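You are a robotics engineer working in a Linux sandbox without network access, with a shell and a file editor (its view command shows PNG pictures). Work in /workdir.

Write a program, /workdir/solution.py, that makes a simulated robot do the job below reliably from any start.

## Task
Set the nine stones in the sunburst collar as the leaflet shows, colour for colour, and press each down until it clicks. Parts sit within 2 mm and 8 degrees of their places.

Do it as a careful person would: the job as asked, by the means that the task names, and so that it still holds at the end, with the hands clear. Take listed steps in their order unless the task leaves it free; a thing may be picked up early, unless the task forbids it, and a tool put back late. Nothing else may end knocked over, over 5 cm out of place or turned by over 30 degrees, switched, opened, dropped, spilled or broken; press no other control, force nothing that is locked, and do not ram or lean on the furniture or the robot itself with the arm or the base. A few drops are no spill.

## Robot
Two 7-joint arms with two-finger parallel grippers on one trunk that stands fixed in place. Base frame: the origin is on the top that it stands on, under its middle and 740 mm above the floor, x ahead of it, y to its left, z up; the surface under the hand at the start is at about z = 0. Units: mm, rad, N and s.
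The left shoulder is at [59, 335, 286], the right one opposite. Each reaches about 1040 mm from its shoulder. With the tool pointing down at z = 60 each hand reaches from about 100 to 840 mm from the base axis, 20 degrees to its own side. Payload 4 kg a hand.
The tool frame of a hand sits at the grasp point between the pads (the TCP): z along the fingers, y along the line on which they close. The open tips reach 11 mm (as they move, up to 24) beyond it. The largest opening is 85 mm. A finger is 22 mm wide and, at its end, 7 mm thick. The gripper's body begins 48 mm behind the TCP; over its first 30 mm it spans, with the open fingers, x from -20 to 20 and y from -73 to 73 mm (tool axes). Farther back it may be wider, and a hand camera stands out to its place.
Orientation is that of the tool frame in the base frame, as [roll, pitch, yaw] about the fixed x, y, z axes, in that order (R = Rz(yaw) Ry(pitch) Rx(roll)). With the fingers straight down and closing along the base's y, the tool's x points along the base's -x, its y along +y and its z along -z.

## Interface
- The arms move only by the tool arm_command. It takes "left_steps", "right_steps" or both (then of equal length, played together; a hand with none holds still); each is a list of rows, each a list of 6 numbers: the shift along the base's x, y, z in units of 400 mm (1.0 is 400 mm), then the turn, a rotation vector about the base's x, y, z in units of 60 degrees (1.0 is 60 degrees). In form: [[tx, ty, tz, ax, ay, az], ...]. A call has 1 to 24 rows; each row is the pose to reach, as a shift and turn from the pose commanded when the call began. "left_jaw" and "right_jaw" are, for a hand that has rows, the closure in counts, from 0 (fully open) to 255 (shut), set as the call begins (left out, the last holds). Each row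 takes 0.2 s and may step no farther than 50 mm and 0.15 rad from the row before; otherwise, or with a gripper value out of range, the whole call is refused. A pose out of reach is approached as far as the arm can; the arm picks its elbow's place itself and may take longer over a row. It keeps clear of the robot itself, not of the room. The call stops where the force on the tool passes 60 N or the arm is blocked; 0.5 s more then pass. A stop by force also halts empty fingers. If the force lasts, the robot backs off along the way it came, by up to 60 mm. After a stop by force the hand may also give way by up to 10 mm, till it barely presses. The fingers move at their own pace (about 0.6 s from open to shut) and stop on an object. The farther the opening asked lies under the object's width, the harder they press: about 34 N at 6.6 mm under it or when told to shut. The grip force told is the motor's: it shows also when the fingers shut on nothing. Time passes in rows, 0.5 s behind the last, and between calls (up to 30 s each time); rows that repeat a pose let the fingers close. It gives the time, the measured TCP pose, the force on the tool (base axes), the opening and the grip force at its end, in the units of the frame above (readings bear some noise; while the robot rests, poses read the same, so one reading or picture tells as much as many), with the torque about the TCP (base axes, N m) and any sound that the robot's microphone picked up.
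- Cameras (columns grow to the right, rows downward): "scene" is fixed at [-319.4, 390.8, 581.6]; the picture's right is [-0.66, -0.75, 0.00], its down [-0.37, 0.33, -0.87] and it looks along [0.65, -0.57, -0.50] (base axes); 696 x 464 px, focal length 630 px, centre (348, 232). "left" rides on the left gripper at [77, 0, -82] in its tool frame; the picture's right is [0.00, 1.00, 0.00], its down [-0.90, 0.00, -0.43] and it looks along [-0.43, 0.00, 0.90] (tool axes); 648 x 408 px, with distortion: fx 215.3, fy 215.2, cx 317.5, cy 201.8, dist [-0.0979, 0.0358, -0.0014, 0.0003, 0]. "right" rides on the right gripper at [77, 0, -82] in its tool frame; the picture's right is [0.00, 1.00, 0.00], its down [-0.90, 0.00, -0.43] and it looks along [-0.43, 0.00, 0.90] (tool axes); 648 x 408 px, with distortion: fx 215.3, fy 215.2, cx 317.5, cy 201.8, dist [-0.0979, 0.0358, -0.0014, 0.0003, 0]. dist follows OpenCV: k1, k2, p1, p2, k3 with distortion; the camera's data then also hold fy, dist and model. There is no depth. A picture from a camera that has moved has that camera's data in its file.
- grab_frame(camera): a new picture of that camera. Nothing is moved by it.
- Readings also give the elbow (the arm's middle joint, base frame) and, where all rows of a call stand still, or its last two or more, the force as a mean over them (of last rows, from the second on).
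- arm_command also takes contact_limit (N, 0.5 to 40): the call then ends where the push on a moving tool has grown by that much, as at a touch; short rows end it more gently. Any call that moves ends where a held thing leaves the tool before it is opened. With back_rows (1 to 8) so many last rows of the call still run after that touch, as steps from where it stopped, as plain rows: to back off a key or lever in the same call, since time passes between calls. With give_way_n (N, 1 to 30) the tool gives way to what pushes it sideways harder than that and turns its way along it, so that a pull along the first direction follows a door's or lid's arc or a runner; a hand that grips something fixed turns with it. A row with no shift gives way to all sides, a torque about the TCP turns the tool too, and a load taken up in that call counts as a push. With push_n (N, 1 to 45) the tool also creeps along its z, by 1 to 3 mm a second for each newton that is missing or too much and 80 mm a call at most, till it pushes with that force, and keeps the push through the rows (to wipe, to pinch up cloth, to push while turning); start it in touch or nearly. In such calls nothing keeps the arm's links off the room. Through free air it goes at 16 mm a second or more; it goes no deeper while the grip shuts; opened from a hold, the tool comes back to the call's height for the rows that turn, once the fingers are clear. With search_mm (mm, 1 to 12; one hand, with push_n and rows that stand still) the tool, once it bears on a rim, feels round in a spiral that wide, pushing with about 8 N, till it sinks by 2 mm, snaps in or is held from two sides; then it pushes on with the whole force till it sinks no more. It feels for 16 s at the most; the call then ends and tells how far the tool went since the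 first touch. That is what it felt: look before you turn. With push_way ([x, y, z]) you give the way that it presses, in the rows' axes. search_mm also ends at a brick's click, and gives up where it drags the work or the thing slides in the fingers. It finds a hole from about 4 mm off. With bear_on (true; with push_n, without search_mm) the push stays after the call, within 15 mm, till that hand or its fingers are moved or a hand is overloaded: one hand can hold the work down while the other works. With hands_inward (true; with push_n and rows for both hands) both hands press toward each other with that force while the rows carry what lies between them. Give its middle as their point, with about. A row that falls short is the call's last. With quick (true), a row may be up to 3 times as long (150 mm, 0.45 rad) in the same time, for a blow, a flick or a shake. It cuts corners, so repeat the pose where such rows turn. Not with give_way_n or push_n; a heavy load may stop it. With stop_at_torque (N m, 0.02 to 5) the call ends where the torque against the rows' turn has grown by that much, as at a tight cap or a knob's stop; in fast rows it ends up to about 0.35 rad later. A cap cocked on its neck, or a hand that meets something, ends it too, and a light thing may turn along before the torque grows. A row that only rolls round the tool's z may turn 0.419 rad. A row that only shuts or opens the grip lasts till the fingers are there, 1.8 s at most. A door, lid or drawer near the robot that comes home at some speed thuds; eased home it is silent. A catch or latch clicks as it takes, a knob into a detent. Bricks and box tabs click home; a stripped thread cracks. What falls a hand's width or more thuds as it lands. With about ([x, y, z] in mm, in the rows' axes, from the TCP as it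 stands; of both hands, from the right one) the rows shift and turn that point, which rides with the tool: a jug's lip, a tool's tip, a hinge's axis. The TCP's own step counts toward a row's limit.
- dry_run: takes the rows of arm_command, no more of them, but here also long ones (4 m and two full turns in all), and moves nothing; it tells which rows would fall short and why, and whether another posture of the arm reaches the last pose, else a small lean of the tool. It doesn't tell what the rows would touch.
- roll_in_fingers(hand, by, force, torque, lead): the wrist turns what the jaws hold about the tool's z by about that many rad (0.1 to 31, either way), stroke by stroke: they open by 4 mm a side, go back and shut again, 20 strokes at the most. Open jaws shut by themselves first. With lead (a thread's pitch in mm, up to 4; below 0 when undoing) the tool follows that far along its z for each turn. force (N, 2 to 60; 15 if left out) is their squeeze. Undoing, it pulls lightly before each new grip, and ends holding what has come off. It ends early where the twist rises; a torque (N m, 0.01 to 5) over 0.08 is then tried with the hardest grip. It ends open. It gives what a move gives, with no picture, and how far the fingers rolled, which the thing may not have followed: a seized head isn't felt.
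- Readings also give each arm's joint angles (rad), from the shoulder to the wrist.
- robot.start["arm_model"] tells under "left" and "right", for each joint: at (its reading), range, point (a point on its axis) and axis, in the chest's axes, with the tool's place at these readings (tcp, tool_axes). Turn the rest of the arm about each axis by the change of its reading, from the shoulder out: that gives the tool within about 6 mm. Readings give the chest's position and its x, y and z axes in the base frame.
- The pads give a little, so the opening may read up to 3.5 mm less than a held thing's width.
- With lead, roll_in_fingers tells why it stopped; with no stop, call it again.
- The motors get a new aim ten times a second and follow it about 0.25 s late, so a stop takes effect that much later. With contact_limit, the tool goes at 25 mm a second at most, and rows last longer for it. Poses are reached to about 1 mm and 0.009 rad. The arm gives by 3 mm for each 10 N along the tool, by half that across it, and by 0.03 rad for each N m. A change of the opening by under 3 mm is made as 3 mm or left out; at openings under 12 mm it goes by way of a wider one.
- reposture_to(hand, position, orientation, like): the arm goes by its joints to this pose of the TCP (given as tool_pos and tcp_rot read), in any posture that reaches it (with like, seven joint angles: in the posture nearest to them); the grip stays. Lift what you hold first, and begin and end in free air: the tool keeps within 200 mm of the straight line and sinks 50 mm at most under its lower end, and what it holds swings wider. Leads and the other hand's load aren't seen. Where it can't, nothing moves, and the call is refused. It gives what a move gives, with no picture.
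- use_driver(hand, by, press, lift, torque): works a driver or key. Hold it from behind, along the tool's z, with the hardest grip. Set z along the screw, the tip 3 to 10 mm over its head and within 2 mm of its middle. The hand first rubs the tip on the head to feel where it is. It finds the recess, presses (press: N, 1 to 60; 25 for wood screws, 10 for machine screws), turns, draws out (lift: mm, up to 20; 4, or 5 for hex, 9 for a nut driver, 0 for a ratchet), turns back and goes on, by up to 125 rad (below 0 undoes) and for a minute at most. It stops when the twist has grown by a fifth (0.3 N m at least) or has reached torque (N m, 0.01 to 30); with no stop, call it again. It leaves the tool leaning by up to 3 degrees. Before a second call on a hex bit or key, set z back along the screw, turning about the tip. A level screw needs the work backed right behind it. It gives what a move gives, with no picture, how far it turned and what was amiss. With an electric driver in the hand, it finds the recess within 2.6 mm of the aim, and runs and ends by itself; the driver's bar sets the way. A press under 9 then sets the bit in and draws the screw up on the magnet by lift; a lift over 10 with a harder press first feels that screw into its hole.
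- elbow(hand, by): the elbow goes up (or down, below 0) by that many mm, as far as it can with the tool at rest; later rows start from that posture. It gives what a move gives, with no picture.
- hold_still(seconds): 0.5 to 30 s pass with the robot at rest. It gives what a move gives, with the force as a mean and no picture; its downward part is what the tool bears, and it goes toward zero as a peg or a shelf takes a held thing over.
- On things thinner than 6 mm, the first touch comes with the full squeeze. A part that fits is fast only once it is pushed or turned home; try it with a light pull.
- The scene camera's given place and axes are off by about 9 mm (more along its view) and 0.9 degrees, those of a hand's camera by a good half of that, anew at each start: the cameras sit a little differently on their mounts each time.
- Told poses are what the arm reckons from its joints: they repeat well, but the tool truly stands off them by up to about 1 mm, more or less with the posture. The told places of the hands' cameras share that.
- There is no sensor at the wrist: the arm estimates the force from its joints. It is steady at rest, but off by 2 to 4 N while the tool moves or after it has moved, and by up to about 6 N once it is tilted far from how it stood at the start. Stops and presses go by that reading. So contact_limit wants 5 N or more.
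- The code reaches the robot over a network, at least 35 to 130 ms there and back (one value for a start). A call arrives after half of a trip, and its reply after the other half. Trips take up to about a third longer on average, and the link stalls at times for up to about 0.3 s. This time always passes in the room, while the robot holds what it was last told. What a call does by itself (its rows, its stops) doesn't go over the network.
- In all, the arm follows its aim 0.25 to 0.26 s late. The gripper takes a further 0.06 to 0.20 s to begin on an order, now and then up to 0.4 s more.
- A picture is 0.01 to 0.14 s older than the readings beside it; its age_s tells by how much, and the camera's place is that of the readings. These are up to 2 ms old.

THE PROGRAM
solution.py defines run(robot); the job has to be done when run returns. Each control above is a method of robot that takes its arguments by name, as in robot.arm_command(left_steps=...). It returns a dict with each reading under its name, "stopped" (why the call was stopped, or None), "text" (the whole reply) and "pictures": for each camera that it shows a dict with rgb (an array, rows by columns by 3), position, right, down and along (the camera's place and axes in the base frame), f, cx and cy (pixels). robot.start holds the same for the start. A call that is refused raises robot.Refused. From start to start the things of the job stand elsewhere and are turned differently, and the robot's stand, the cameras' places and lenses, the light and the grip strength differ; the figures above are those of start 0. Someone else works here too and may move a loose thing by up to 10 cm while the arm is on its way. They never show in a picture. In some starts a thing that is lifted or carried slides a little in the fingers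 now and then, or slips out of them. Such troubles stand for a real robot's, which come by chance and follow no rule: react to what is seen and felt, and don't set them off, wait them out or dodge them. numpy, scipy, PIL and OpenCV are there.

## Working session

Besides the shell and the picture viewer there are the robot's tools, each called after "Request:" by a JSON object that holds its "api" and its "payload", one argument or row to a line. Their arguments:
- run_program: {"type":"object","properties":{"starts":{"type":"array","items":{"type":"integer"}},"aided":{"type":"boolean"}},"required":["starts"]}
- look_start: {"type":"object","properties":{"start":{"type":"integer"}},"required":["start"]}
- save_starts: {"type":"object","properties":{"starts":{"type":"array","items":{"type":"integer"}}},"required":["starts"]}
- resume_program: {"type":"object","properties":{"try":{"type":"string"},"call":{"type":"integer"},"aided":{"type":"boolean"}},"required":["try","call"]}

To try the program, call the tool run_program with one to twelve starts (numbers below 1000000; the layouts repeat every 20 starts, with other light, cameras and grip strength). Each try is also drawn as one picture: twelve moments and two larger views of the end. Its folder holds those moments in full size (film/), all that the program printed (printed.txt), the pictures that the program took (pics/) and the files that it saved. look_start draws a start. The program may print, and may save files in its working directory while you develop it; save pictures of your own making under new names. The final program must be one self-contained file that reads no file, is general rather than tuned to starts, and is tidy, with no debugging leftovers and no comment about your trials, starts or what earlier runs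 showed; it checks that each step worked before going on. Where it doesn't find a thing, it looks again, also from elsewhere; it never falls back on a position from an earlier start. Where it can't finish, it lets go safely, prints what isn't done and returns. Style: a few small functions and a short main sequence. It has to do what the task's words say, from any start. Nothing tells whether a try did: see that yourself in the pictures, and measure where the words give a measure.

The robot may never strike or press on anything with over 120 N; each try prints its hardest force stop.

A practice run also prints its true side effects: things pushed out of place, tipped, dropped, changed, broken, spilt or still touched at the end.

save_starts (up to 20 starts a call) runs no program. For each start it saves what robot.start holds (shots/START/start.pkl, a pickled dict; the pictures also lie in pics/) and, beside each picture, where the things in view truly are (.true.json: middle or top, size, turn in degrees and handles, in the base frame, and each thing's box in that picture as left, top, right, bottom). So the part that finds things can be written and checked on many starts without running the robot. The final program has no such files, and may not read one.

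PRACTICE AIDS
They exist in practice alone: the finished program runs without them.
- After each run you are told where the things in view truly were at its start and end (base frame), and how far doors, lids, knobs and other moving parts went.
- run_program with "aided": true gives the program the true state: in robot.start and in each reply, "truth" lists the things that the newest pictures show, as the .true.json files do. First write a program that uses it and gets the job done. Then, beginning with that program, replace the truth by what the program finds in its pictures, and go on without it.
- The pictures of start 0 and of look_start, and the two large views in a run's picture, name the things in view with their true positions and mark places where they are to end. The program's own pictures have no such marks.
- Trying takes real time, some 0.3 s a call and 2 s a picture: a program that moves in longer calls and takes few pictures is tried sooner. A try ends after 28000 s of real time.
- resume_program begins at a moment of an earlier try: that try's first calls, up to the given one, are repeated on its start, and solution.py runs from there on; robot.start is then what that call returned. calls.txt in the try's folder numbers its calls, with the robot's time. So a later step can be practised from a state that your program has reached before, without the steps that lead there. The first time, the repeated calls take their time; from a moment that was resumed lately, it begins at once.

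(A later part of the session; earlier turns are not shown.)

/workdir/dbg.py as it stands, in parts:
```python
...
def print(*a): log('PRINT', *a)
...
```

View /workdir/v/ends.png

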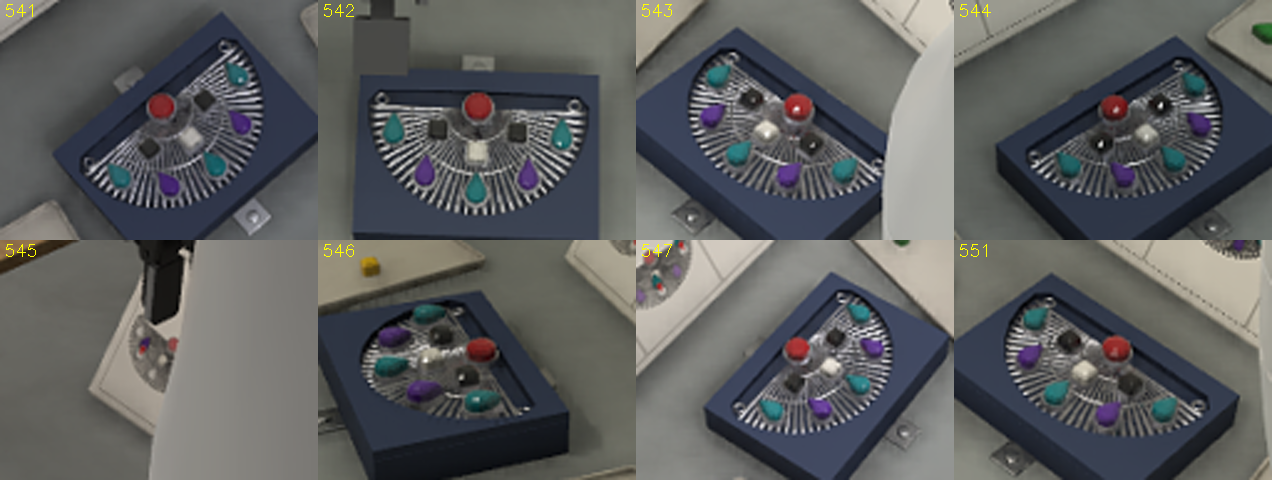

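```bash
cd /workdir && ls -d runs/038* && cat solution.py
```

```text
runs/038_start541
runs/038_start542
runs/038_start543
runs/038_start544
runs/038_start545
runs/038_start546
runs/038_start547
runs/038_start551
"""Sets the nine stones in the sunburst collar, in the leaflet's order, and presses each home.

Lengths are in mm and angles in degrees. A pose is [x, y, z, yaw] in the base frame.
"""
from collections import namedtuple
from contextlib import suppress
from itertools import cycle

import cv2
import numpy as np
from scipy import ndimage
from scipy.optimize import least_squares, minimize
from scipy.spatial.transform import Rotation

Shape = namedtuple("Shape", "outline symmetry width")
Seat = namedtuple("Seat", "colour x y")
Stone = namedtuple("Stone", "colour pose")
Grip = namedtuple("Grip", "ahead twist height")  # how a stone lies in the fingers

ROUND = Shape([(10.35 * np.cos(a), 10.35 * np.sin(a)) for a in np.radians(range(15, 360, 30))], 30, 20)
SQUARE = Shape([(7, -4.8), (7, 4.8), (4.8, 7), (-4.8, 7), (-7, 4.8), (-7, -4.8), (-4.8, -7), (4.8, -7)], 90, 14)
DROP = Shape([(11, 0), (1.4, 6.3), (-3.7, 7.85), (-8.7, 5.3), (-11, 0), (-8.7, -5.3), (-3.7, -7.85), (1.4, -6.3)],
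             360, 15.7)
THICKNESS, LONGEST = 12, 22  # of all stones; of the longest
SHAPES = {"red": ROUND, "white": SQUARE, "black": SQUARE, "purple": DROP, "teal": DROP}

# The leaflet's steps, with each seat's place in the collar (the hub lies toward +x).
SEATS = [Seat("red", 33.8, 0), Seat("white", -0.2, 0), Seat("black", 15.3, 28.5), Seat("black", 15.3, -28.5),
         Seat("purple", -15.45, 36.75), Seat("purple", -15.45, -36.75),
         Seat("teal", 15.05, 60.25), Seat("teal", -26.85, 0), Seat("teal", 15.05, -60.25)]

BLOCK = np.array([61.7, 87.3])  # half sides of the blue block that holds the collar
CORNERS = [[1, -1], [1, 1], [-1, 1], [-1, -1]]
HUB, RECESS = np.array([33.8, 0, 0]), 80.4  # middle and radius of the block's recess
TOP, TRAY = 30.0, 4.0  # height of the block and the seats' rims; of a tray's floor
TIP, TRAVEL = 24.0, 78.0  # fingertips beyond the TCP; TCP height that clears all stones
CRAMPED = 190  # x below which the trunk keeps a hand from tilting
WIDE, OPEN, SHUT = 0, 174, 255  # jaw counts
DOWN = Rotation.from_euler("y", 180, degrees=True)

# Offsets at which a stone is tried on its seat.
SEARCH = [(0, 0), (1.3, 0), (-1.3, 0), (0, 1.3), (0, -1.3), (0, 0), (2.8, 0), (-2.8, 0),
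          (1.6, 1.6), (-1.6, -1.6), (-1.6, 1.6), (1.6, -1.6)]
LOOKOUTS = [(80, 180), (120, 195), (20, 250), (40, 90)]  # ahead of the block and across it
TRIES = 10  # of each step


class Setback(Exception):
    """A step didn't work."""


# ---------------------------------------------------------------- geometry

def turn(yaw):
    c, s = np.cos(np.radians(yaw)), np.sin(np.radians(yaw))
    return np.array([[c, -s, 0], [s, c, 0], [0, 0, 1]])


def place(points, pose):
    """Points given in a pose's own frame, in the base frame."""
    return np.asarray(points, float) @ turn(pose[3]).T + pose[:3]


def wrap(angle, period):
    return (angle + period / 2) % period - period / 2


def circle(angles):
    """Level unit vectors."""
    return np.c_[np.cos(np.radians(angles)), np.sin(np.radians(angles)), np.zeros(len(angles))]


def along(polygon, step):
    """Evenly spread points on a counter-clockwise polygon, their outward normals and their lengths."""
    polygon = np.asarray(polygon, float)
    sides = np.roll(polygon, -1, axis=0) - polygon
    lengths = np.linalg.norm(sides, axis=1) + 1e-9
    counts = np.ceil(lengths / step).astype(int)
    side = np.repeat(np.arange(len(sides)), counts)
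    share = np.concatenate([(np.arange(n) + 0.5) / n for n in counts])
    normals = sides[side, ::-1] * [1, -1] / lengths[side, None]
    return polygon[side] + sides[side] * share[:, None], normals, (lengths / counts)[side]


def level(points):
    return np.pad(points, ((0, 0), (0, 1)))


def descend(cost, start, stride):
    """The local minimum of a cost over [x, y, yaw] steps, and its value."""
    simplex = start + np.vstack([np.zeros(3), np.diag(stride)])
    result = minimize(cost, start, method="Nelder-Mead",
                      options={"initial_simplex": simplex, "xatol": stride[0] / 10, "fatol": np.inf})
    return result.x, result.fun


# ---------------------------------------------------------------- seeing

class View:
    """A hand camera's picture, balanced so that the table is grey, with the fingers' bulk in it."""

    def __init__(self, picture, grey, mount, fingers):
        self.picture, self.fingers = picture, fingers
        self.rgb = cv2.GaussianBlur((picture["rgb"] * (120 / grey)).astype(np.float32), (0, 0), 0.6)
        self.remount(mount)

    def remount(self, mount):
        """Corrects the told camera by a shift and a rotation vector in its own axes."""
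        told = np.array([self.picture[axis] for axis in ("right", "down", "along")])
        self.eye = self.picture["position"] + mount[:3] @ told
        self.axes = Rotation.from_rotvec(mount[3:]).as_matrix().T @ told

    def project(self, points):
        lens, local = self.picture, (points - self.eye) @ self.axes.T
        x, y = np.moveaxis(local[..., :2] / np.maximum(local[..., 2:], 1), -1, 0)
        k1, k2, p1, p2, k3 = lens["dist"]
        r = np.minimum(x * x + y * y, 6)
        gain = 1 + r * (k1 + r * (k2 + r * k3))
        return np.stack([lens["f"] * (x * gain + 2 * p1 * x * y + p2 * (r + 2 * x * x)) + lens["cx"],
                         lens["fy"] * (y * gain + 2 * p2 * x * y + p1 * (r + 2 * y * y)) + lens["cy"]], -1)

    def sample(self, pixels):
        grid = pixels.reshape(-1, pixels.shape[-2], 2).astype(np.float32)
        return cv2.remap(self.rgb, grid, None, cv2.INTER_LINEAR).reshape(*pixels.shape[:-1], 3)

    def frames(self, pixels):
        return ((pixels > 4) & (pixels < np.array(self.rgb.shape[1::-1]) - 5)).all(-1)

    def shows(self, points):
        """Which points are in the picture and not behind the hand."""
        pixels = self.project(points)
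        hulls = [cv2.convexHull(self.project(finger).astype(np.float32)) for finger in self.fingers]
        return self.frames(pixels) & [all(cv2.pointPolygonTest(hull, tuple(p), False) < 0 for hull in hulls)
                                      for p in pixels]

    def plan(self, middle, half, step):
        """A square of a level plane: its points and their colours."""
        offsets = np.arange(-half, half + 1, step)
        points = np.stack(np.meshgrid(offsets, offsets, [0], indexing="ij"), -1)[:, :, 0] + middle
        return points, self.sample(self.project(points))


def blueness(rgb):
    return (rgb[..., 2] - rgb[..., :2].mean(-1)) / (rgb.mean(-1) + 10)


def find_block(view):
    """The rough pose of the blue block with its half-round recess, or None."""
    points, rgb = view.plan([300, 0, TOP], 360, 3)
    blue = np.clip(blueness(cv2.blur(rgb, (3, 3))), 0, 0.4)
    grid, matches = view.plan([0, 0, 0], 120, 3)[0], []
    for yaw in range(-180, 180, 5):
        local = grid @ turn(yaw)
        recess = (np.linalg.norm(local - HUB, axis=-1) < RECESS) & (local[..., 0] < 45)
        model = (abs(local[..., :2]) < BLOCK).all(-1) & ~recess
        contrast = np.float32(model / model.sum() - ~model / (~model).sum())
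        _, score, _, (col, row) = cv2.minMaxLoc(cv2.matchTemplate(blue, contrast, cv2.TM_CCORR))
        matches.append((score, *points[row + 40, col + 40], yaw))
    score, *pose = max(matches)
    return np.array(pose, float) if score > 0.14 else None


def block_edges(view, pose, reach):
    """Points on the block's edges, the pixels where they are seen and the edges' normals there."""
    points, normals = map(level, along(BLOCK * CORNERS, 4)[:2])
    facing = (((view.eye - pose[:3]) @ turn(pose[3]) - points) * normals).sum(1) > -3
    rough = reach > 3
    if rough:
        points[facing, 2] = -TOP
    else:
        arc = circle(np.arange(98, 263, 3))
        points, normals = np.vstack([points[~facing], HUB + arc * RECESS]), np.vstack([normals[~facing], -arc])
    pixels = view.project(place(points[:, None] + normals[:, None] * np.linspace(-reach, reach, 41)[:, None], pose))
    rgb, each = view.sample(pixels), np.arange(len(points))
    if rough:
        edge = ndimage.gaussian_filter1d(blueness(rgb), 1.5, axis=1, order=1).argmin(1)
        good = (blueness(rgb[each, np.maximum(edge - 4, 0)]) > 0.2) & (rgb[each, np.minimum(edge + 6, 40)].mean(1) > 40)
    else:
        edge = np.linalg.norm(ndimage.gaussian_filter1d(rgb, 2, axis=1, order=1), axis=2).argmax(1)
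        good = blueness(rgb[:, :4].mean(1)) > 0.25
    good &= view.frames(pixels).all(1) & (edge > 1) & (edge < 39)
    tangents = view.project(place(points + np.cross(normals, [0, 0, 1]), pose)) - pixels[:, 20]
    across = tangents[:, ::-1] * [1, -1] / np.linalg.norm(tangents, axis=1)[:, None]
    return points[good], pixels[each, edge][good], across[good]


def calibrate(views, block):
    """The camera's mount and the block's pose that agree with all views, or None."""
    def misfit(x):
        for view, slack in zip(views, x[10:].reshape(-1, 6)):
            view.remount(x[:6] + slack)
        return np.concatenate([((view.project(place(points, x[6:10])) - pixels) * across).sum(1)
                               for view, (points, pixels, across) in zip(views, edges)])

    start = x = np.r_[np.zeros(6), block, np.zeros(6 * len(views))]
    stiffness = np.r_[np.repeat([0.04, 15], 3), 0, 0, 10, 0, np.tile(np.repeat([3.5, 700], 3), len(views))]
    for reach in (22, 12, 5, 2, 1.5):
        edges = [block_edges(view, x[6:10], reach) for view in views]
        x = least_squares(lambda x: np.r_[misfit(x), (x - start) * stiffness], x,
                          loss="soft_l1", f_scale=reach / 5, x_scale="jac", max_nfev=15).x
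        errors = abs(misfit(x))
    return (x[:6], x[6:10]) if len(errors) > 200 and np.median(errors) < 0.45 else None


def fit_collar(view, collar, seats):
    """The collar's pose from the bright rims of its empty seats; it has a little play in the block."""
    rims = []
    for seat in seats:
        points, normals, _ = along(SHAPES[seat.colour].outline, 1)
        rims.append([level(points + normals * out + [seat.x, seat.y]) for out in (1.15, 2.55)])
    rims = np.concatenate(rims, axis=1)
    rims = rims[:, view.shows(place(rims[1], collar))]

    def cost(step):
        inner, outer = view.sample(view.project(place(rims, collar + np.insert(step, 2, 0)))).mean(-1)
        return step @ step / 3 - np.clip((inner - outer) / (inner + outer + 20), -0.1, 0.15).sum()

    start = min((np.array([x, y, 0.0]) for x in range(-2, 3) for y in range(-2, 3)), key=cost)
    trust = len(seats) / (len(SEATS) + 3)
    return collar + trust * np.insert(descend(cost, start, [0.5, 0.5, 0.5])[0], 2, 0)


def fit_stone(view, stone, any_yaw=False):
    """The stone moved onto its outline in the picture, and the contrast along that outline."""
    shape, (x, y, z, yaw) = SHAPES[stone.colour], stone.pose
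    rings = [(1, 8), (0.55, 12)] + [(1, 0)] * (stone.colour != "white")  # white's wall looks like the tray
    body = np.array([(u * size, v * size, height) for size, height in rings for u, v in shape.outline])
    tone = np.eye(3) if stone.colour in ("white", "black") else 2 * np.eye(3) - 0.5  # plays shadows down
    own = np.median(view.sample(view.project(place(body[body[:, 2] > 0] * [0.7, 0.7, 1], stone.pose))), axis=0)

    def cost(guess, gap):
        hull = cv2.convexHull(view.project(place(body, np.insert(guess, 2, z))).astype(np.float32))[:, 0]
        points, normals, lengths = along(hull, 0.7)
        outer, inner = np.linalg.norm((view.sample(points + gap * np.array([normals, -normals])) - own) @ tone, axis=-1)
        return -np.average(np.clip(outer - inner, -10, 60), weights=lengths)

    yaws = np.arange(0, shape.symmetry, min(shape.symmetry / 2, 30)) if any_yaw else [yaw]
    fits = [descend(lambda g: cost(g, 2) + np.hypot(g[0] - x, g[1] - y) ** 2 / 6, np.array([x, y, a]), [2, 2, 10])
            for a in yaws]
    (x, y, yaw), value = descend(lambda g: cost(g, 0.8), min(fits, key=lambda fit: fit[1])[0], [0.5, 0.5, 2.5])
    return Stone(stone.colour, np.array([x, y, z, wrap(yaw, shape.symmetry)])), -value


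def disc(outer, inner=-1):
    """A kernel that averages over a disc or a ring."""
    radius = np.hypot(*np.mgrid[-outer:outer + 1, -outer:outer + 1])
    inside = (radius <= outer) & (radius > inner)
    return np.float32(inside / inside.sum())


def stands_out(view, colour, point):
    """Whether a blob lies in plain view on even ground that isn't a bluish bead tray."""
    core, ring = (point + radius * circle(np.arange(0, 360, 6)) for radius in (5, 19))
    if not view.shows(core).all() or view.shows(ring).mean() < 0.5:
        return False
    shade = np.percentile(view.sample(view.project(core)).mean(-1), 30)  # beside any glint
    ring = view.sample(view.project(ring[view.shows(ring)]))
    dark, bright = np.percentile(ring.mean(-1), [30, 80])
    contrast = {"white": shade > 1.05 * bright, "black": shade < 0.6 * dark}
    return bright < 1.5 * dark and np.percentile(blueness(ring), 70) < 0.045 and contrast.get(colour, True)


def find_stones(view, middle, half, block):
    """The loose stones around a place, spares included, with rough positions."""
    points, rgb = view.plan([*middle[:2], TRAY + 6], half, 1)
    light = rgb.mean(-1) / (cv2.medianBlur(np.uint8(np.clip(rgb.mean(-1), 0, 255)), 45) + 1.0)
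    pale = np.ptp(rgb, axis=-1) < 0.2 * rgb.mean(-1) + 12
    r, g, b = np.moveaxis(rgb + 5, -1, 0)
    masks = {"red": r > 1.7 * np.maximum(g, b), "purple": (b > 1.35 * g) & (r > 1.1 * g),
             "teal": (np.minimum(g, b) > 1.3 * r) & (b > 0.8 * g), "spare": g > 1.45 * b,
             "black": pale & (light < 0.6), "white": pale & (light > 1.12)}
    stones = []
    for colour, mask in masks.items():
        score = cv2.filter2D(np.float32(mask), -1, disc(7)) - cv2.filter2D(np.float32(mask), -1, disc(19, 15))
        blobs, count = ndimage.label(score > 0.4)
        for index in range(1, count + 1):
            point = np.average(points[blobs == index], axis=0, weights=score[blobs == index] - 0.39)
            local = (point - block[:3]) @ turn(block[3])
            on_block = (abs(local[:2]) < BLOCK).all() or (abs(local[:2]) < [BLOCK[0] + 25, 14]).all()
            known = any(np.linalg.norm((stone.pose[:3] - point)[:2]) < 13 for stone in stones)
            nearby = point[0] < block[0] + 170 and np.linalg.norm(local[:2]) < 350
            if nearby and not (on_block or known) and stands_out(view, colour, point):
                stones.append(Stone(colour, np.array([*point[:2], TRAY, 0])))
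    return stones


def doubtful(view, stone):
    """A bright patch of tray can pass for a white stone, but has no sharp outline."""
    return stone.colour == "white" and fit_stone(view, stone, True)[1] < 23


def find_stray(view, bare, collar, colour, filled):
    """A stone that lies where the bare block showed none, other than in the filled seats; or None."""
< truncated lines 302-472 >
... + TIP - 8, step=1, limit=7)
            hand.touch_level = hand.position[2]
            hand.to_height(TRAVEL)
            if touched and abs(hand.touch_level - TOP - TIP) < 5:
                return
    raise Setback("the collar wasn't found")


def survey(hand):
    """Lists the stones on the far side of the block, which this arm reaches best; each time from another place."""
    ahead, aside = next(hand.lookouts)
    with suppress(Setback):  # as far as the arm gets will do
        hand.move(hand.block[:3] + [ahead, -aside * hand.side, 150], 0, 15, jaw=OPEN)
    view = hand.look()
    found = find_stones(view, hand.position - [80, 0, 0], 220, hand.block)
    found.sort(key=lambda stone: (doubtful(view, stone), -stone.pose[0]))  # far ones free a spot in easy reach
    hand.stones = [fit_stone(view, stone, True)[0] if stone.colour in SHAPES else stone for stone in found]


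def plan_grip(hand, stone, obstacles):
    """The reachable yaw that leaves the open fingers the most room, square to the stone if it can be; or None."""
    shape = SHAPES[stone.colour]
    walls = place(level(along((BLOCK - 4) * CORNERS, 8)[0]), hand.block) if stone.pose[2] < TOP / 2 else []
    near = np.reshape([*obstacles, *walls], (-1, 3)) - stone.pose[:3]

    def cost(yaw):
        x, y, _ = abs(near @ turn(yaw)).T
        overlap = np.min([20 - x, shape.width / 2 + 19 - y, y - 2], axis=0).max(initial=0)
        failures = sum(np.linalg.norm(pose[:2] - stone.pose[:2]) < 10 and abs(wrap(yaw - pose[3], 180)) < 25
                       for pose in hand.blocked)
        return abs(yaw) + 100 * overlap + 400 * failures + (250 if askew(stone, yaw) else 0)

    yaws = stone.pose[3] + np.arange(-360, 361, 30)
    yaws = sorted(yaws[abs(yaws - 80 * hand.side) < 170], key=cost)
    return next((yaw for yaw in yaws if hand.reaches([*stone.pose[:3], yaw])), None)


def askew(stone, yaw):
    """Whether jaws at this yaw would miss the stone's two opposite sides."""
    return abs(wrap(stone.pose[3] - yaw, min(SHAPES[stone.colour].symmetry, 180))) > 15


def approach(hand, stone, yaw):
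    """Hovers over the stone until a close look agrees with the hand's pose."""
    with suppress(Setback):
        for leeway in (40, 40, 40, 360):
            last = np.array([*stone.pose[:3], yaw])
            hand.move([*stone.pose[:2], TRAVEL], yaw, jaw=OPEN)
            view = hand.look()
            stones = find_stones(view, stone.pose, 130, hand.block)
            alike = [other for other in stones if other.colour == stone.colour]
            if not alike:
                break
            nearest = min(alike, key=lambda other: np.linalg.norm((other.pose - last)[:2]))
            stone, contrast = fit_stone(view, nearest, True)
            others = [other.pose[:3] for other in stones if other is not nearest and not doubtful(view, other)]
            yaw = plan_grip(hand, stone, others)
            if yaw is None:
                break
            if contrast > 10 and np.linalg.norm((stone.pose - last)[:2]) < 6 and abs(yaw - last[3]) < leeway:
                return stone, yaw, view
    hand.blocked.append(last)
    raise Setback(f"the hand doesn't get lined up with the {stone.colour} stone")


def straddle(hand, stone, yaw, width):
    """Lowers the open fingers on both sides of a stone; tells the height of what they touch."""
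    hand.move([*stone.pose[:2], TRAVEL], yaw, jaw=opening(width))
    if not hand.to_height(stone.pose[2] + TIP + 16, step=5, limit=12):
        hand.to_height(stone.pose[2] + TIP - 12, step=1.5, limit=7)
    return TOP + hand.position[2] - hand.touch_level


def feel_floor(hand, stone, yaw, width, clearance):
    """Straddles a stone with the fingertips that high over the floor; tells the floor's height."""
    felt = straddle(hand, stone, yaw, width)
    if felt > TRAY + 5.5:
        raise Setback("something is under the fingers")
    floor = felt if felt < TRAY + 1.5 else TRAY  # else a finger is on the tray's rim
    hand.to_height(hand.touch_level - TOP + max(floor + clearance, felt + 1))
    return floor


def gauge(hand, yaws, width):
    """The widths on which the jaws shut at these yaws; they open for the given width after each."""
    widths = []
    for yaw in yaws:
        hand.move(hand.aim, yaw)
        hand.fingers(SHUT)
        widths.append(hand.width)
        hand.fingers(opening(width))
    return np.array(widths)


def square_up(hand, yaw):
    """Turns the jaws about the twelve-sided stone to where they close farthest, which is on two flats."""
    yaws = yaw + np.array([0, 10, -10])
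    narrowest = np.angle(-np.exp(12j * np.radians(yaws)) @ gauge(hand, yaws, ROUND.width), deg=True) / 12
    hand.move(hand.aim, yaw + wrap(narrowest - yaw, ROUND.symmetry))


def holds(hand, colour):
    return abs(hand.width - SHAPES[colour].width) < 1.2


def pick(hand, stone, yaw):
    """Feels for the floor beside the stone, and grips it just high enough to clear a seat's rim."""
    stone, yaw, view = approach(hand, stone, yaw)
    shape, grasp = SHAPES[stone.colour], np.array([*stone.pose[:3], yaw])
    if hand.spot[0] < CRAMPED:
        hand.spot = grasp
    if askew(stone, yaw):
        move_away(hand, stone, yaw)
        raise Setback(f"the fingers don't get around the {stone.colour} stone")
    hand.blocked.append(grasp)  # until it has worked
    floor = feel_floor(hand, stone, yaw, shape.width, 4.6)
    bottom = hand.touch_level + floor - TOP
    stone, _ = fit_stone(view, Stone(stone.colour, np.array([*stone.pose[:2], floor, stone.pose[3]])))
    if shape is ROUND:
        square_up(hand, yaw)
    hand.fingers(SHUT)
    if not holds(hand, stone.colour):
        if abs(hand.width - THICKNESS) < 0.8:
            lay_flat(hand, stone.colour)
        let_go(hand)
        raise Setback(f"the {stone.colour} stone isn't between the fingers")
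    hand.blocked.pop()
    yaw = hand.angles(hand.rotation)[0]
    hand.source = np.array([*hand.position[:2], floor, yaw])
    hand.grip = Grip(((stone.pose[:3] - hand.position) @ turn(yaw))[0], stone.pose[3] - yaw, hand.position[2] - bottom)
    hand.to_height(TRAVEL)


def feel_in(hand, seat, empty):
    """Lowers the held stone on its seat, and around it, until it sinks below the rim."""
    grip, yaw = hand.grip, hand.collar[3]
    if SHAPES[seat.colour] is DROP:
        yaw += 180 * hand.side * (abs(wrap(grip.twist, 360)) > 90) - wrap(grip.twist, 180)
    hand.move(place([25, 0, TRAVEL - TOP], [*place([seat.x, seat.y, 0], hand.collar), yaw]), yaw)
    hand.collar = fit_collar(hand.look(), hand.collar, empty)
    middle = place([seat.x, seat.y, 0], hand.collar) - turn(yaw) @ [grip.ahead, 0, 0]
    rim = hand.touch_level + grip.height
    hand.move([*middle[:2], TRAVEL - 6])
    for offset in SEARCH:
        hand.move([*(middle[:2] + offset), rim + 4])
        if holds(hand, seat.colour):
            hand.to_height(rim - 8, step=1, limit=7)
        if not holds(hand, seat.colour):
            raise Setback(f"the {seat.colour} stone has slipped")
        if hand.clicked or hand.position[2] < rim - 2.1:
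            return
        rim = max(rim, hand.position[2])  # the stone may have slid down in the fingers
        hand.to_height(rim + 4)
    raise Setback(f"the {seat.colour} stone doesn't find its seat")


def let_go(hand):
    hand.fingers(opening(hand.width))
    hand.grip = None
    hand.to_height(TRAVEL)


def press_top(hand, seat, limits):
    """Presses with the shut fingertips on a seat; tells how high over the rim they were stopped."""
    for limit in limits:
        hand.move(place([seat.x, seat.y, TRAVEL - TOP], hand.collar), jaw=SHUT)
        hand.to_height(hand.touch_level + 15)
        hand.to_height(hand.touch_level - 15, step=1.5, limit=limit)
        height = hand.position[2] - hand.touch_level
        hand.to_height(TRAVEL)
        if hand.clicked or height < 5:
            break
    return height


def press_home(hand, seat):
    """Presses the stone until it clicks: first in the grip, then with the fingertips."""
    if not hand.clicked:
        hand.to_height(hand.aim[2] - 22, step=1, limit=28)
    let_go(hand)
    if not hand.clicked:
        press_top(hand, seat, [30, 40])
    if not hand.clicked:
        hand.inverted = True
        raise Setback(f"the {seat.colour} stone doesn't click")


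def let_down(hand, spot, yaw, pitch=0):
    """Sets the held stone down on a spot; from a tilted hand it settles on its next face."""
    hand.grip, hand.source = Grip(0, 0, 0), spot
    hand.to_height(TRAVEL)
    hand.move([*spot[:2], TRAVEL], yaw)
    if pitch:
        hand.tilt(pitch)
    hand.to_height(TIP - 8, pitch=pitch, step=2.5, limit=7)
    hand.fingers(opening(hand.width), pitch)
    hand.grip = hand.source = None
    hand.to_height(TRAVEL, pitch=pitch)


def put_back(hand):
    """Sets a held stone down at its source, or else where the hand is, and readies the hand for a new try."""
    with suppress(Setback):
        if hand.carries():
            let_down(hand, hand.source, hand.source[3])
    with suppress(Setback):
        if hand.carries():
            hand.to_height(TIP - 8, step=2.5, limit=8)
    if hand.grip:
        let_go(hand)
    hand.to_height(max(hand.aim[2], TRAVEL))
    if hand.flipped:
        with suppress(Setback):
            hand.leave()
        hand.unfold()
        hand.enter()


def lay_flat(hand, colour):
    """Lays the held stone on a free spot and rolls it till it isn't on its side, and over if it was inverted."""
    stone, yaws = Stone(colour, hand.spot), np.array([-10, 80]) * hand.side
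    for pitch in (0, 55, 55, 55, 55):
        let_down(hand, stone.pose, yaws[1], pitch)
        feel_floor(hand, stone, yaws[0], LONGEST + 8, 5.5)
        widths = gauge(hand, yaws, LONGEST + 4)
        on_side = (abs(widths - THICKNESS) < 1).any()
        if widths.min() < 5 or not (on_side or hand.inverted):
            break
        hand.inverted &= not on_side
        hand.move(hand.aim, yaws[widths.argmax()])
        hand.tilt(-20)
        hand.fingers(SHUT, -20)
    let_go(hand)
    hand.stones.insert(0, stone)
    hand.blocked.clear()
    raise Setback(f"the {colour} stone had to be laid down again")


def move_away(hand, stone, yaw):
    """Takes a stone that lies badly by any two sides, and lays it out to be picked anew."""
    hand.blocked.append(np.array([*stone.pose[:3], yaw]))  # until it has worked
    if straddle(hand, stone, yaw, 20) < stone.pose[2] + 9:
        lowest = hand.touch_level + stone.pose[2] - TOP + 3.5  # any lower, the fingers could take a seat's rim
        hand.to_height(max(hand.position[2] + 1, lowest))
        hand.fingers(SHUT)
        if hand.width > 5:
            lay_flat(hand, stone.colour)
        let_go(hand)
    hand.to_height(TRAVEL)


def account_for(hand, seat, filled):
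    """Looks for a missing stone on the block and clears it away; tells whether that stone is home after all."""
    middle = place([seat.x, seat.y, 0], hand.collar)
    for _ in range(3):
        stray = find_stray(look_down(hand), hand.bare, hand.collar, seat.colour, filled)
        if not hand.clicked and (stray is None or np.linalg.norm((stray.pose[:3] - middle)[:2]) < 2):
            if press_top(hand, seat, [7, 30]) > 5:
                stray = stray or Stone(seat.colour, np.r_[middle, hand.collar[3]])
        if hand.clicked or not stray:
            break
        yaw = plan_grip(hand, stray, [place([other.x, other.y, 0], hand.collar) for other in filled])
        if yaw is not None:
            move_away(hand, stray, yaw)
    return hand.clicked


class Bench:
    """Both hands, of which one works at a time, and the seats that are still empty."""

    def __init__(self, robot):
        self.hands, self.active = [Hand(robot, "left"), Hand(robot, "right")], None
        self.empty, self.troubles = list(SEATS), (Setback, robot.Refused)
        self.missing = False  # the last try found no stone

    def use(self, hand):
        """Brings a hand over the work, once the other is out of its way."""
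        if hand is not self.active:
            if self.active:
                self.active.leave()
            self.active = hand
            hand.enter()
        return hand

    def prepare(self, hand):
        measure_block(self.use(hand))
        survey(hand)

    def find(self, colour):
        """A stone of this colour and the hand that saw it; looks again, from several places, if none is known."""
        hands = sorted(self.hands, key=lambda hand: hand is not self.active)
        for looker in [None] + [hand for hand in hands for _ in LOOKOUTS]:
            if looker:
                survey(self.use(looker))
            for hand in hands:
                for index, stone in enumerate(hand.stones):
                    if stone.colour == colour:
                        return hand, hand.stones.pop(index)
        self.missing = True
        raise Setback(f"no {colour} stone was found")

    def fetch(self, colour):
        """Picks up a stone of this colour with a hand that reaches it."""
        finder, stone = self.find(colour)
        for hand in sorted(self.hands, key=lambda hand: hand is not finder):
            yaw = plan_grip(self.use(hand), stone, [other.pose[:3] for other in finder.stones])
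            if yaw is not None:
                return pick(hand, stone, yaw)
        raise Setback(f"the {colour} stone is out of reach")

    def fill(self, seat):
        """Sets one stone. If the last try lost it or found none, the block is searched first."""
        filled = [other for other in SEATS if other not in self.empty]
        missing, self.missing = self.missing or self.active.source is not None, False
        if not (missing and account_for(self.active, seat, filled)):
            self.active.source, self.active.clicked, self.active.inverted = None, False, False
            self.fetch(seat.colour)
            feel_in(self.active, seat, self.empty)
            press_home(self.active, seat)
        self.active.source, self.active.clicked = None, False
        self.empty.remove(seat)

    def attempt(self, step, subject):
        """Tries a step until it works, and frees the working hand after each setback."""
        for _ in range(TRIES):
            try:
                step(subject)
                return True
            except self.troubles as setback:
                print("Setback:", setback)
                if self.active:
                    with suppress(*self.troubles):
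                        put_back(self.active)
        return False


def run(robot):
    bench = Bench(robot)
    steps = [(step, hand) for step in (Hand.unfold, bench.prepare) for hand in bench.hands]
    for step, subject in steps + [(bench.fill, seat) for seat in SEATS]:
        if not bench.attempt(step, subject):
            break
    if bench.active:
        bench.attempt(Hand.enter, bench.active)
    for seat in bench.empty:
        print(f"Not done: the {seat.colour} stone at ({seat.x}, {seat.y}) of the collar.")
```

```bash
cd /workdir && ls runs/038_start545 runs/038_start545/film && ls runs/038_start545/pics | tail -8 && cat runs/038_start545/printed.txt && python -c "
import cv2,glob,numpy as np
p=sorted(glob.glob('runs/038_start545/pics/*.png'))[-3:]
f=sorted(glob.glob('runs/038_start545/film/*.png'))[-1:]
ims=[cv2.resize(cv2.imread(x),(648,408)) for x in p+f]
print(p+f)
cv2.imwrite('v/end545.png',np.vstack([np.hstack(ims[:2]),np.hstack(ims[2:])]))
"
```

```text
runs/038_start545:
calls.txt
film
film.png
pics
printed.txt
solution.py

runs/038_start545/film:
00_0s.png
01_27s.png
02_48s.png
03_73s.png
04_95s.png
05_114s.png
06_147s.png
07_176s.png
08_220s.png
09_276s.png
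10_327s.png
11_408s.png
285_left.json
285_left.png
295_left.json
295_left.png
304_left.json
304_left.png
314_left.json
314_left.png
Setback: the black stone doesn't find its seat
['runs/038_start545/pics/295_left.png', 'runs/038_start545/pics/304_left.png', 'runs/038_start545/pics/314_left.png', 'runs/038_start545/film/11_408s.png']
```

View /workdir/v/end545.png

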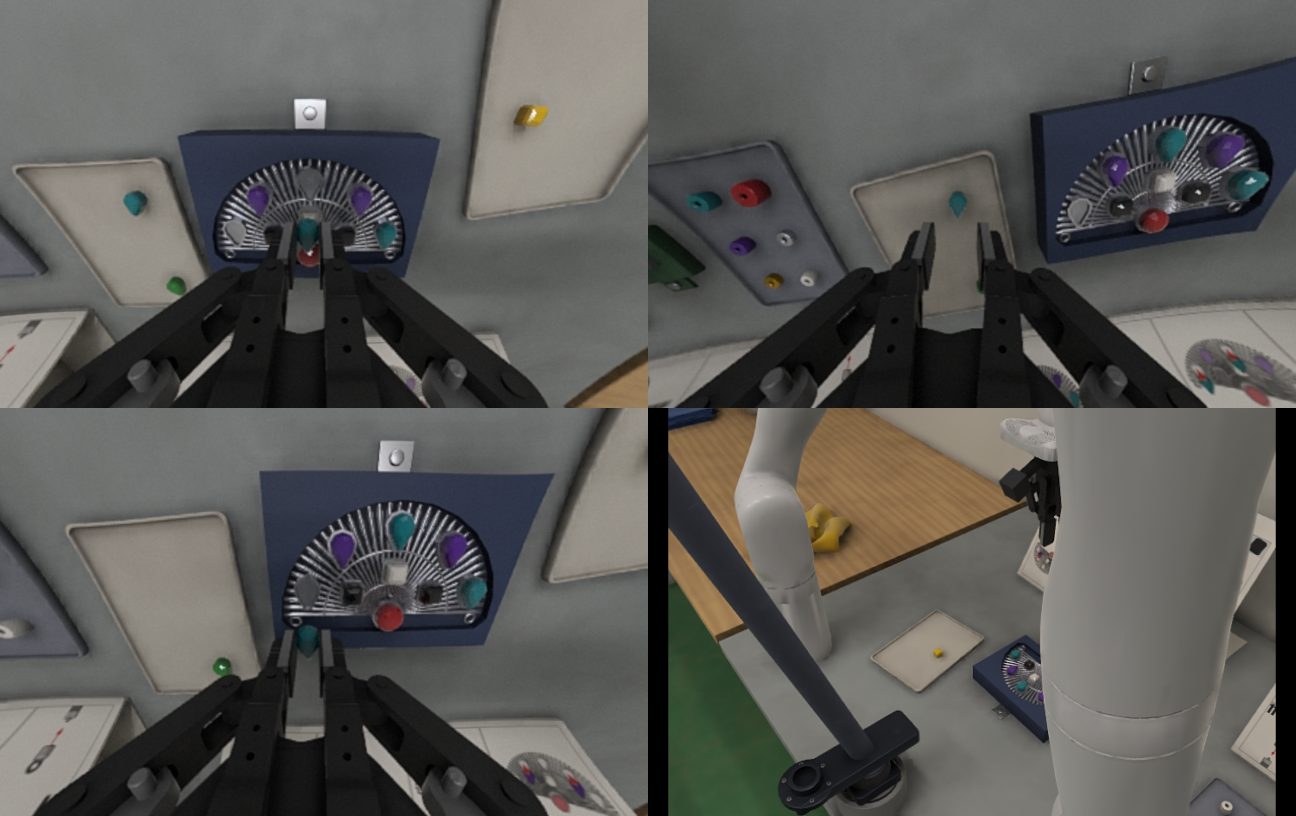

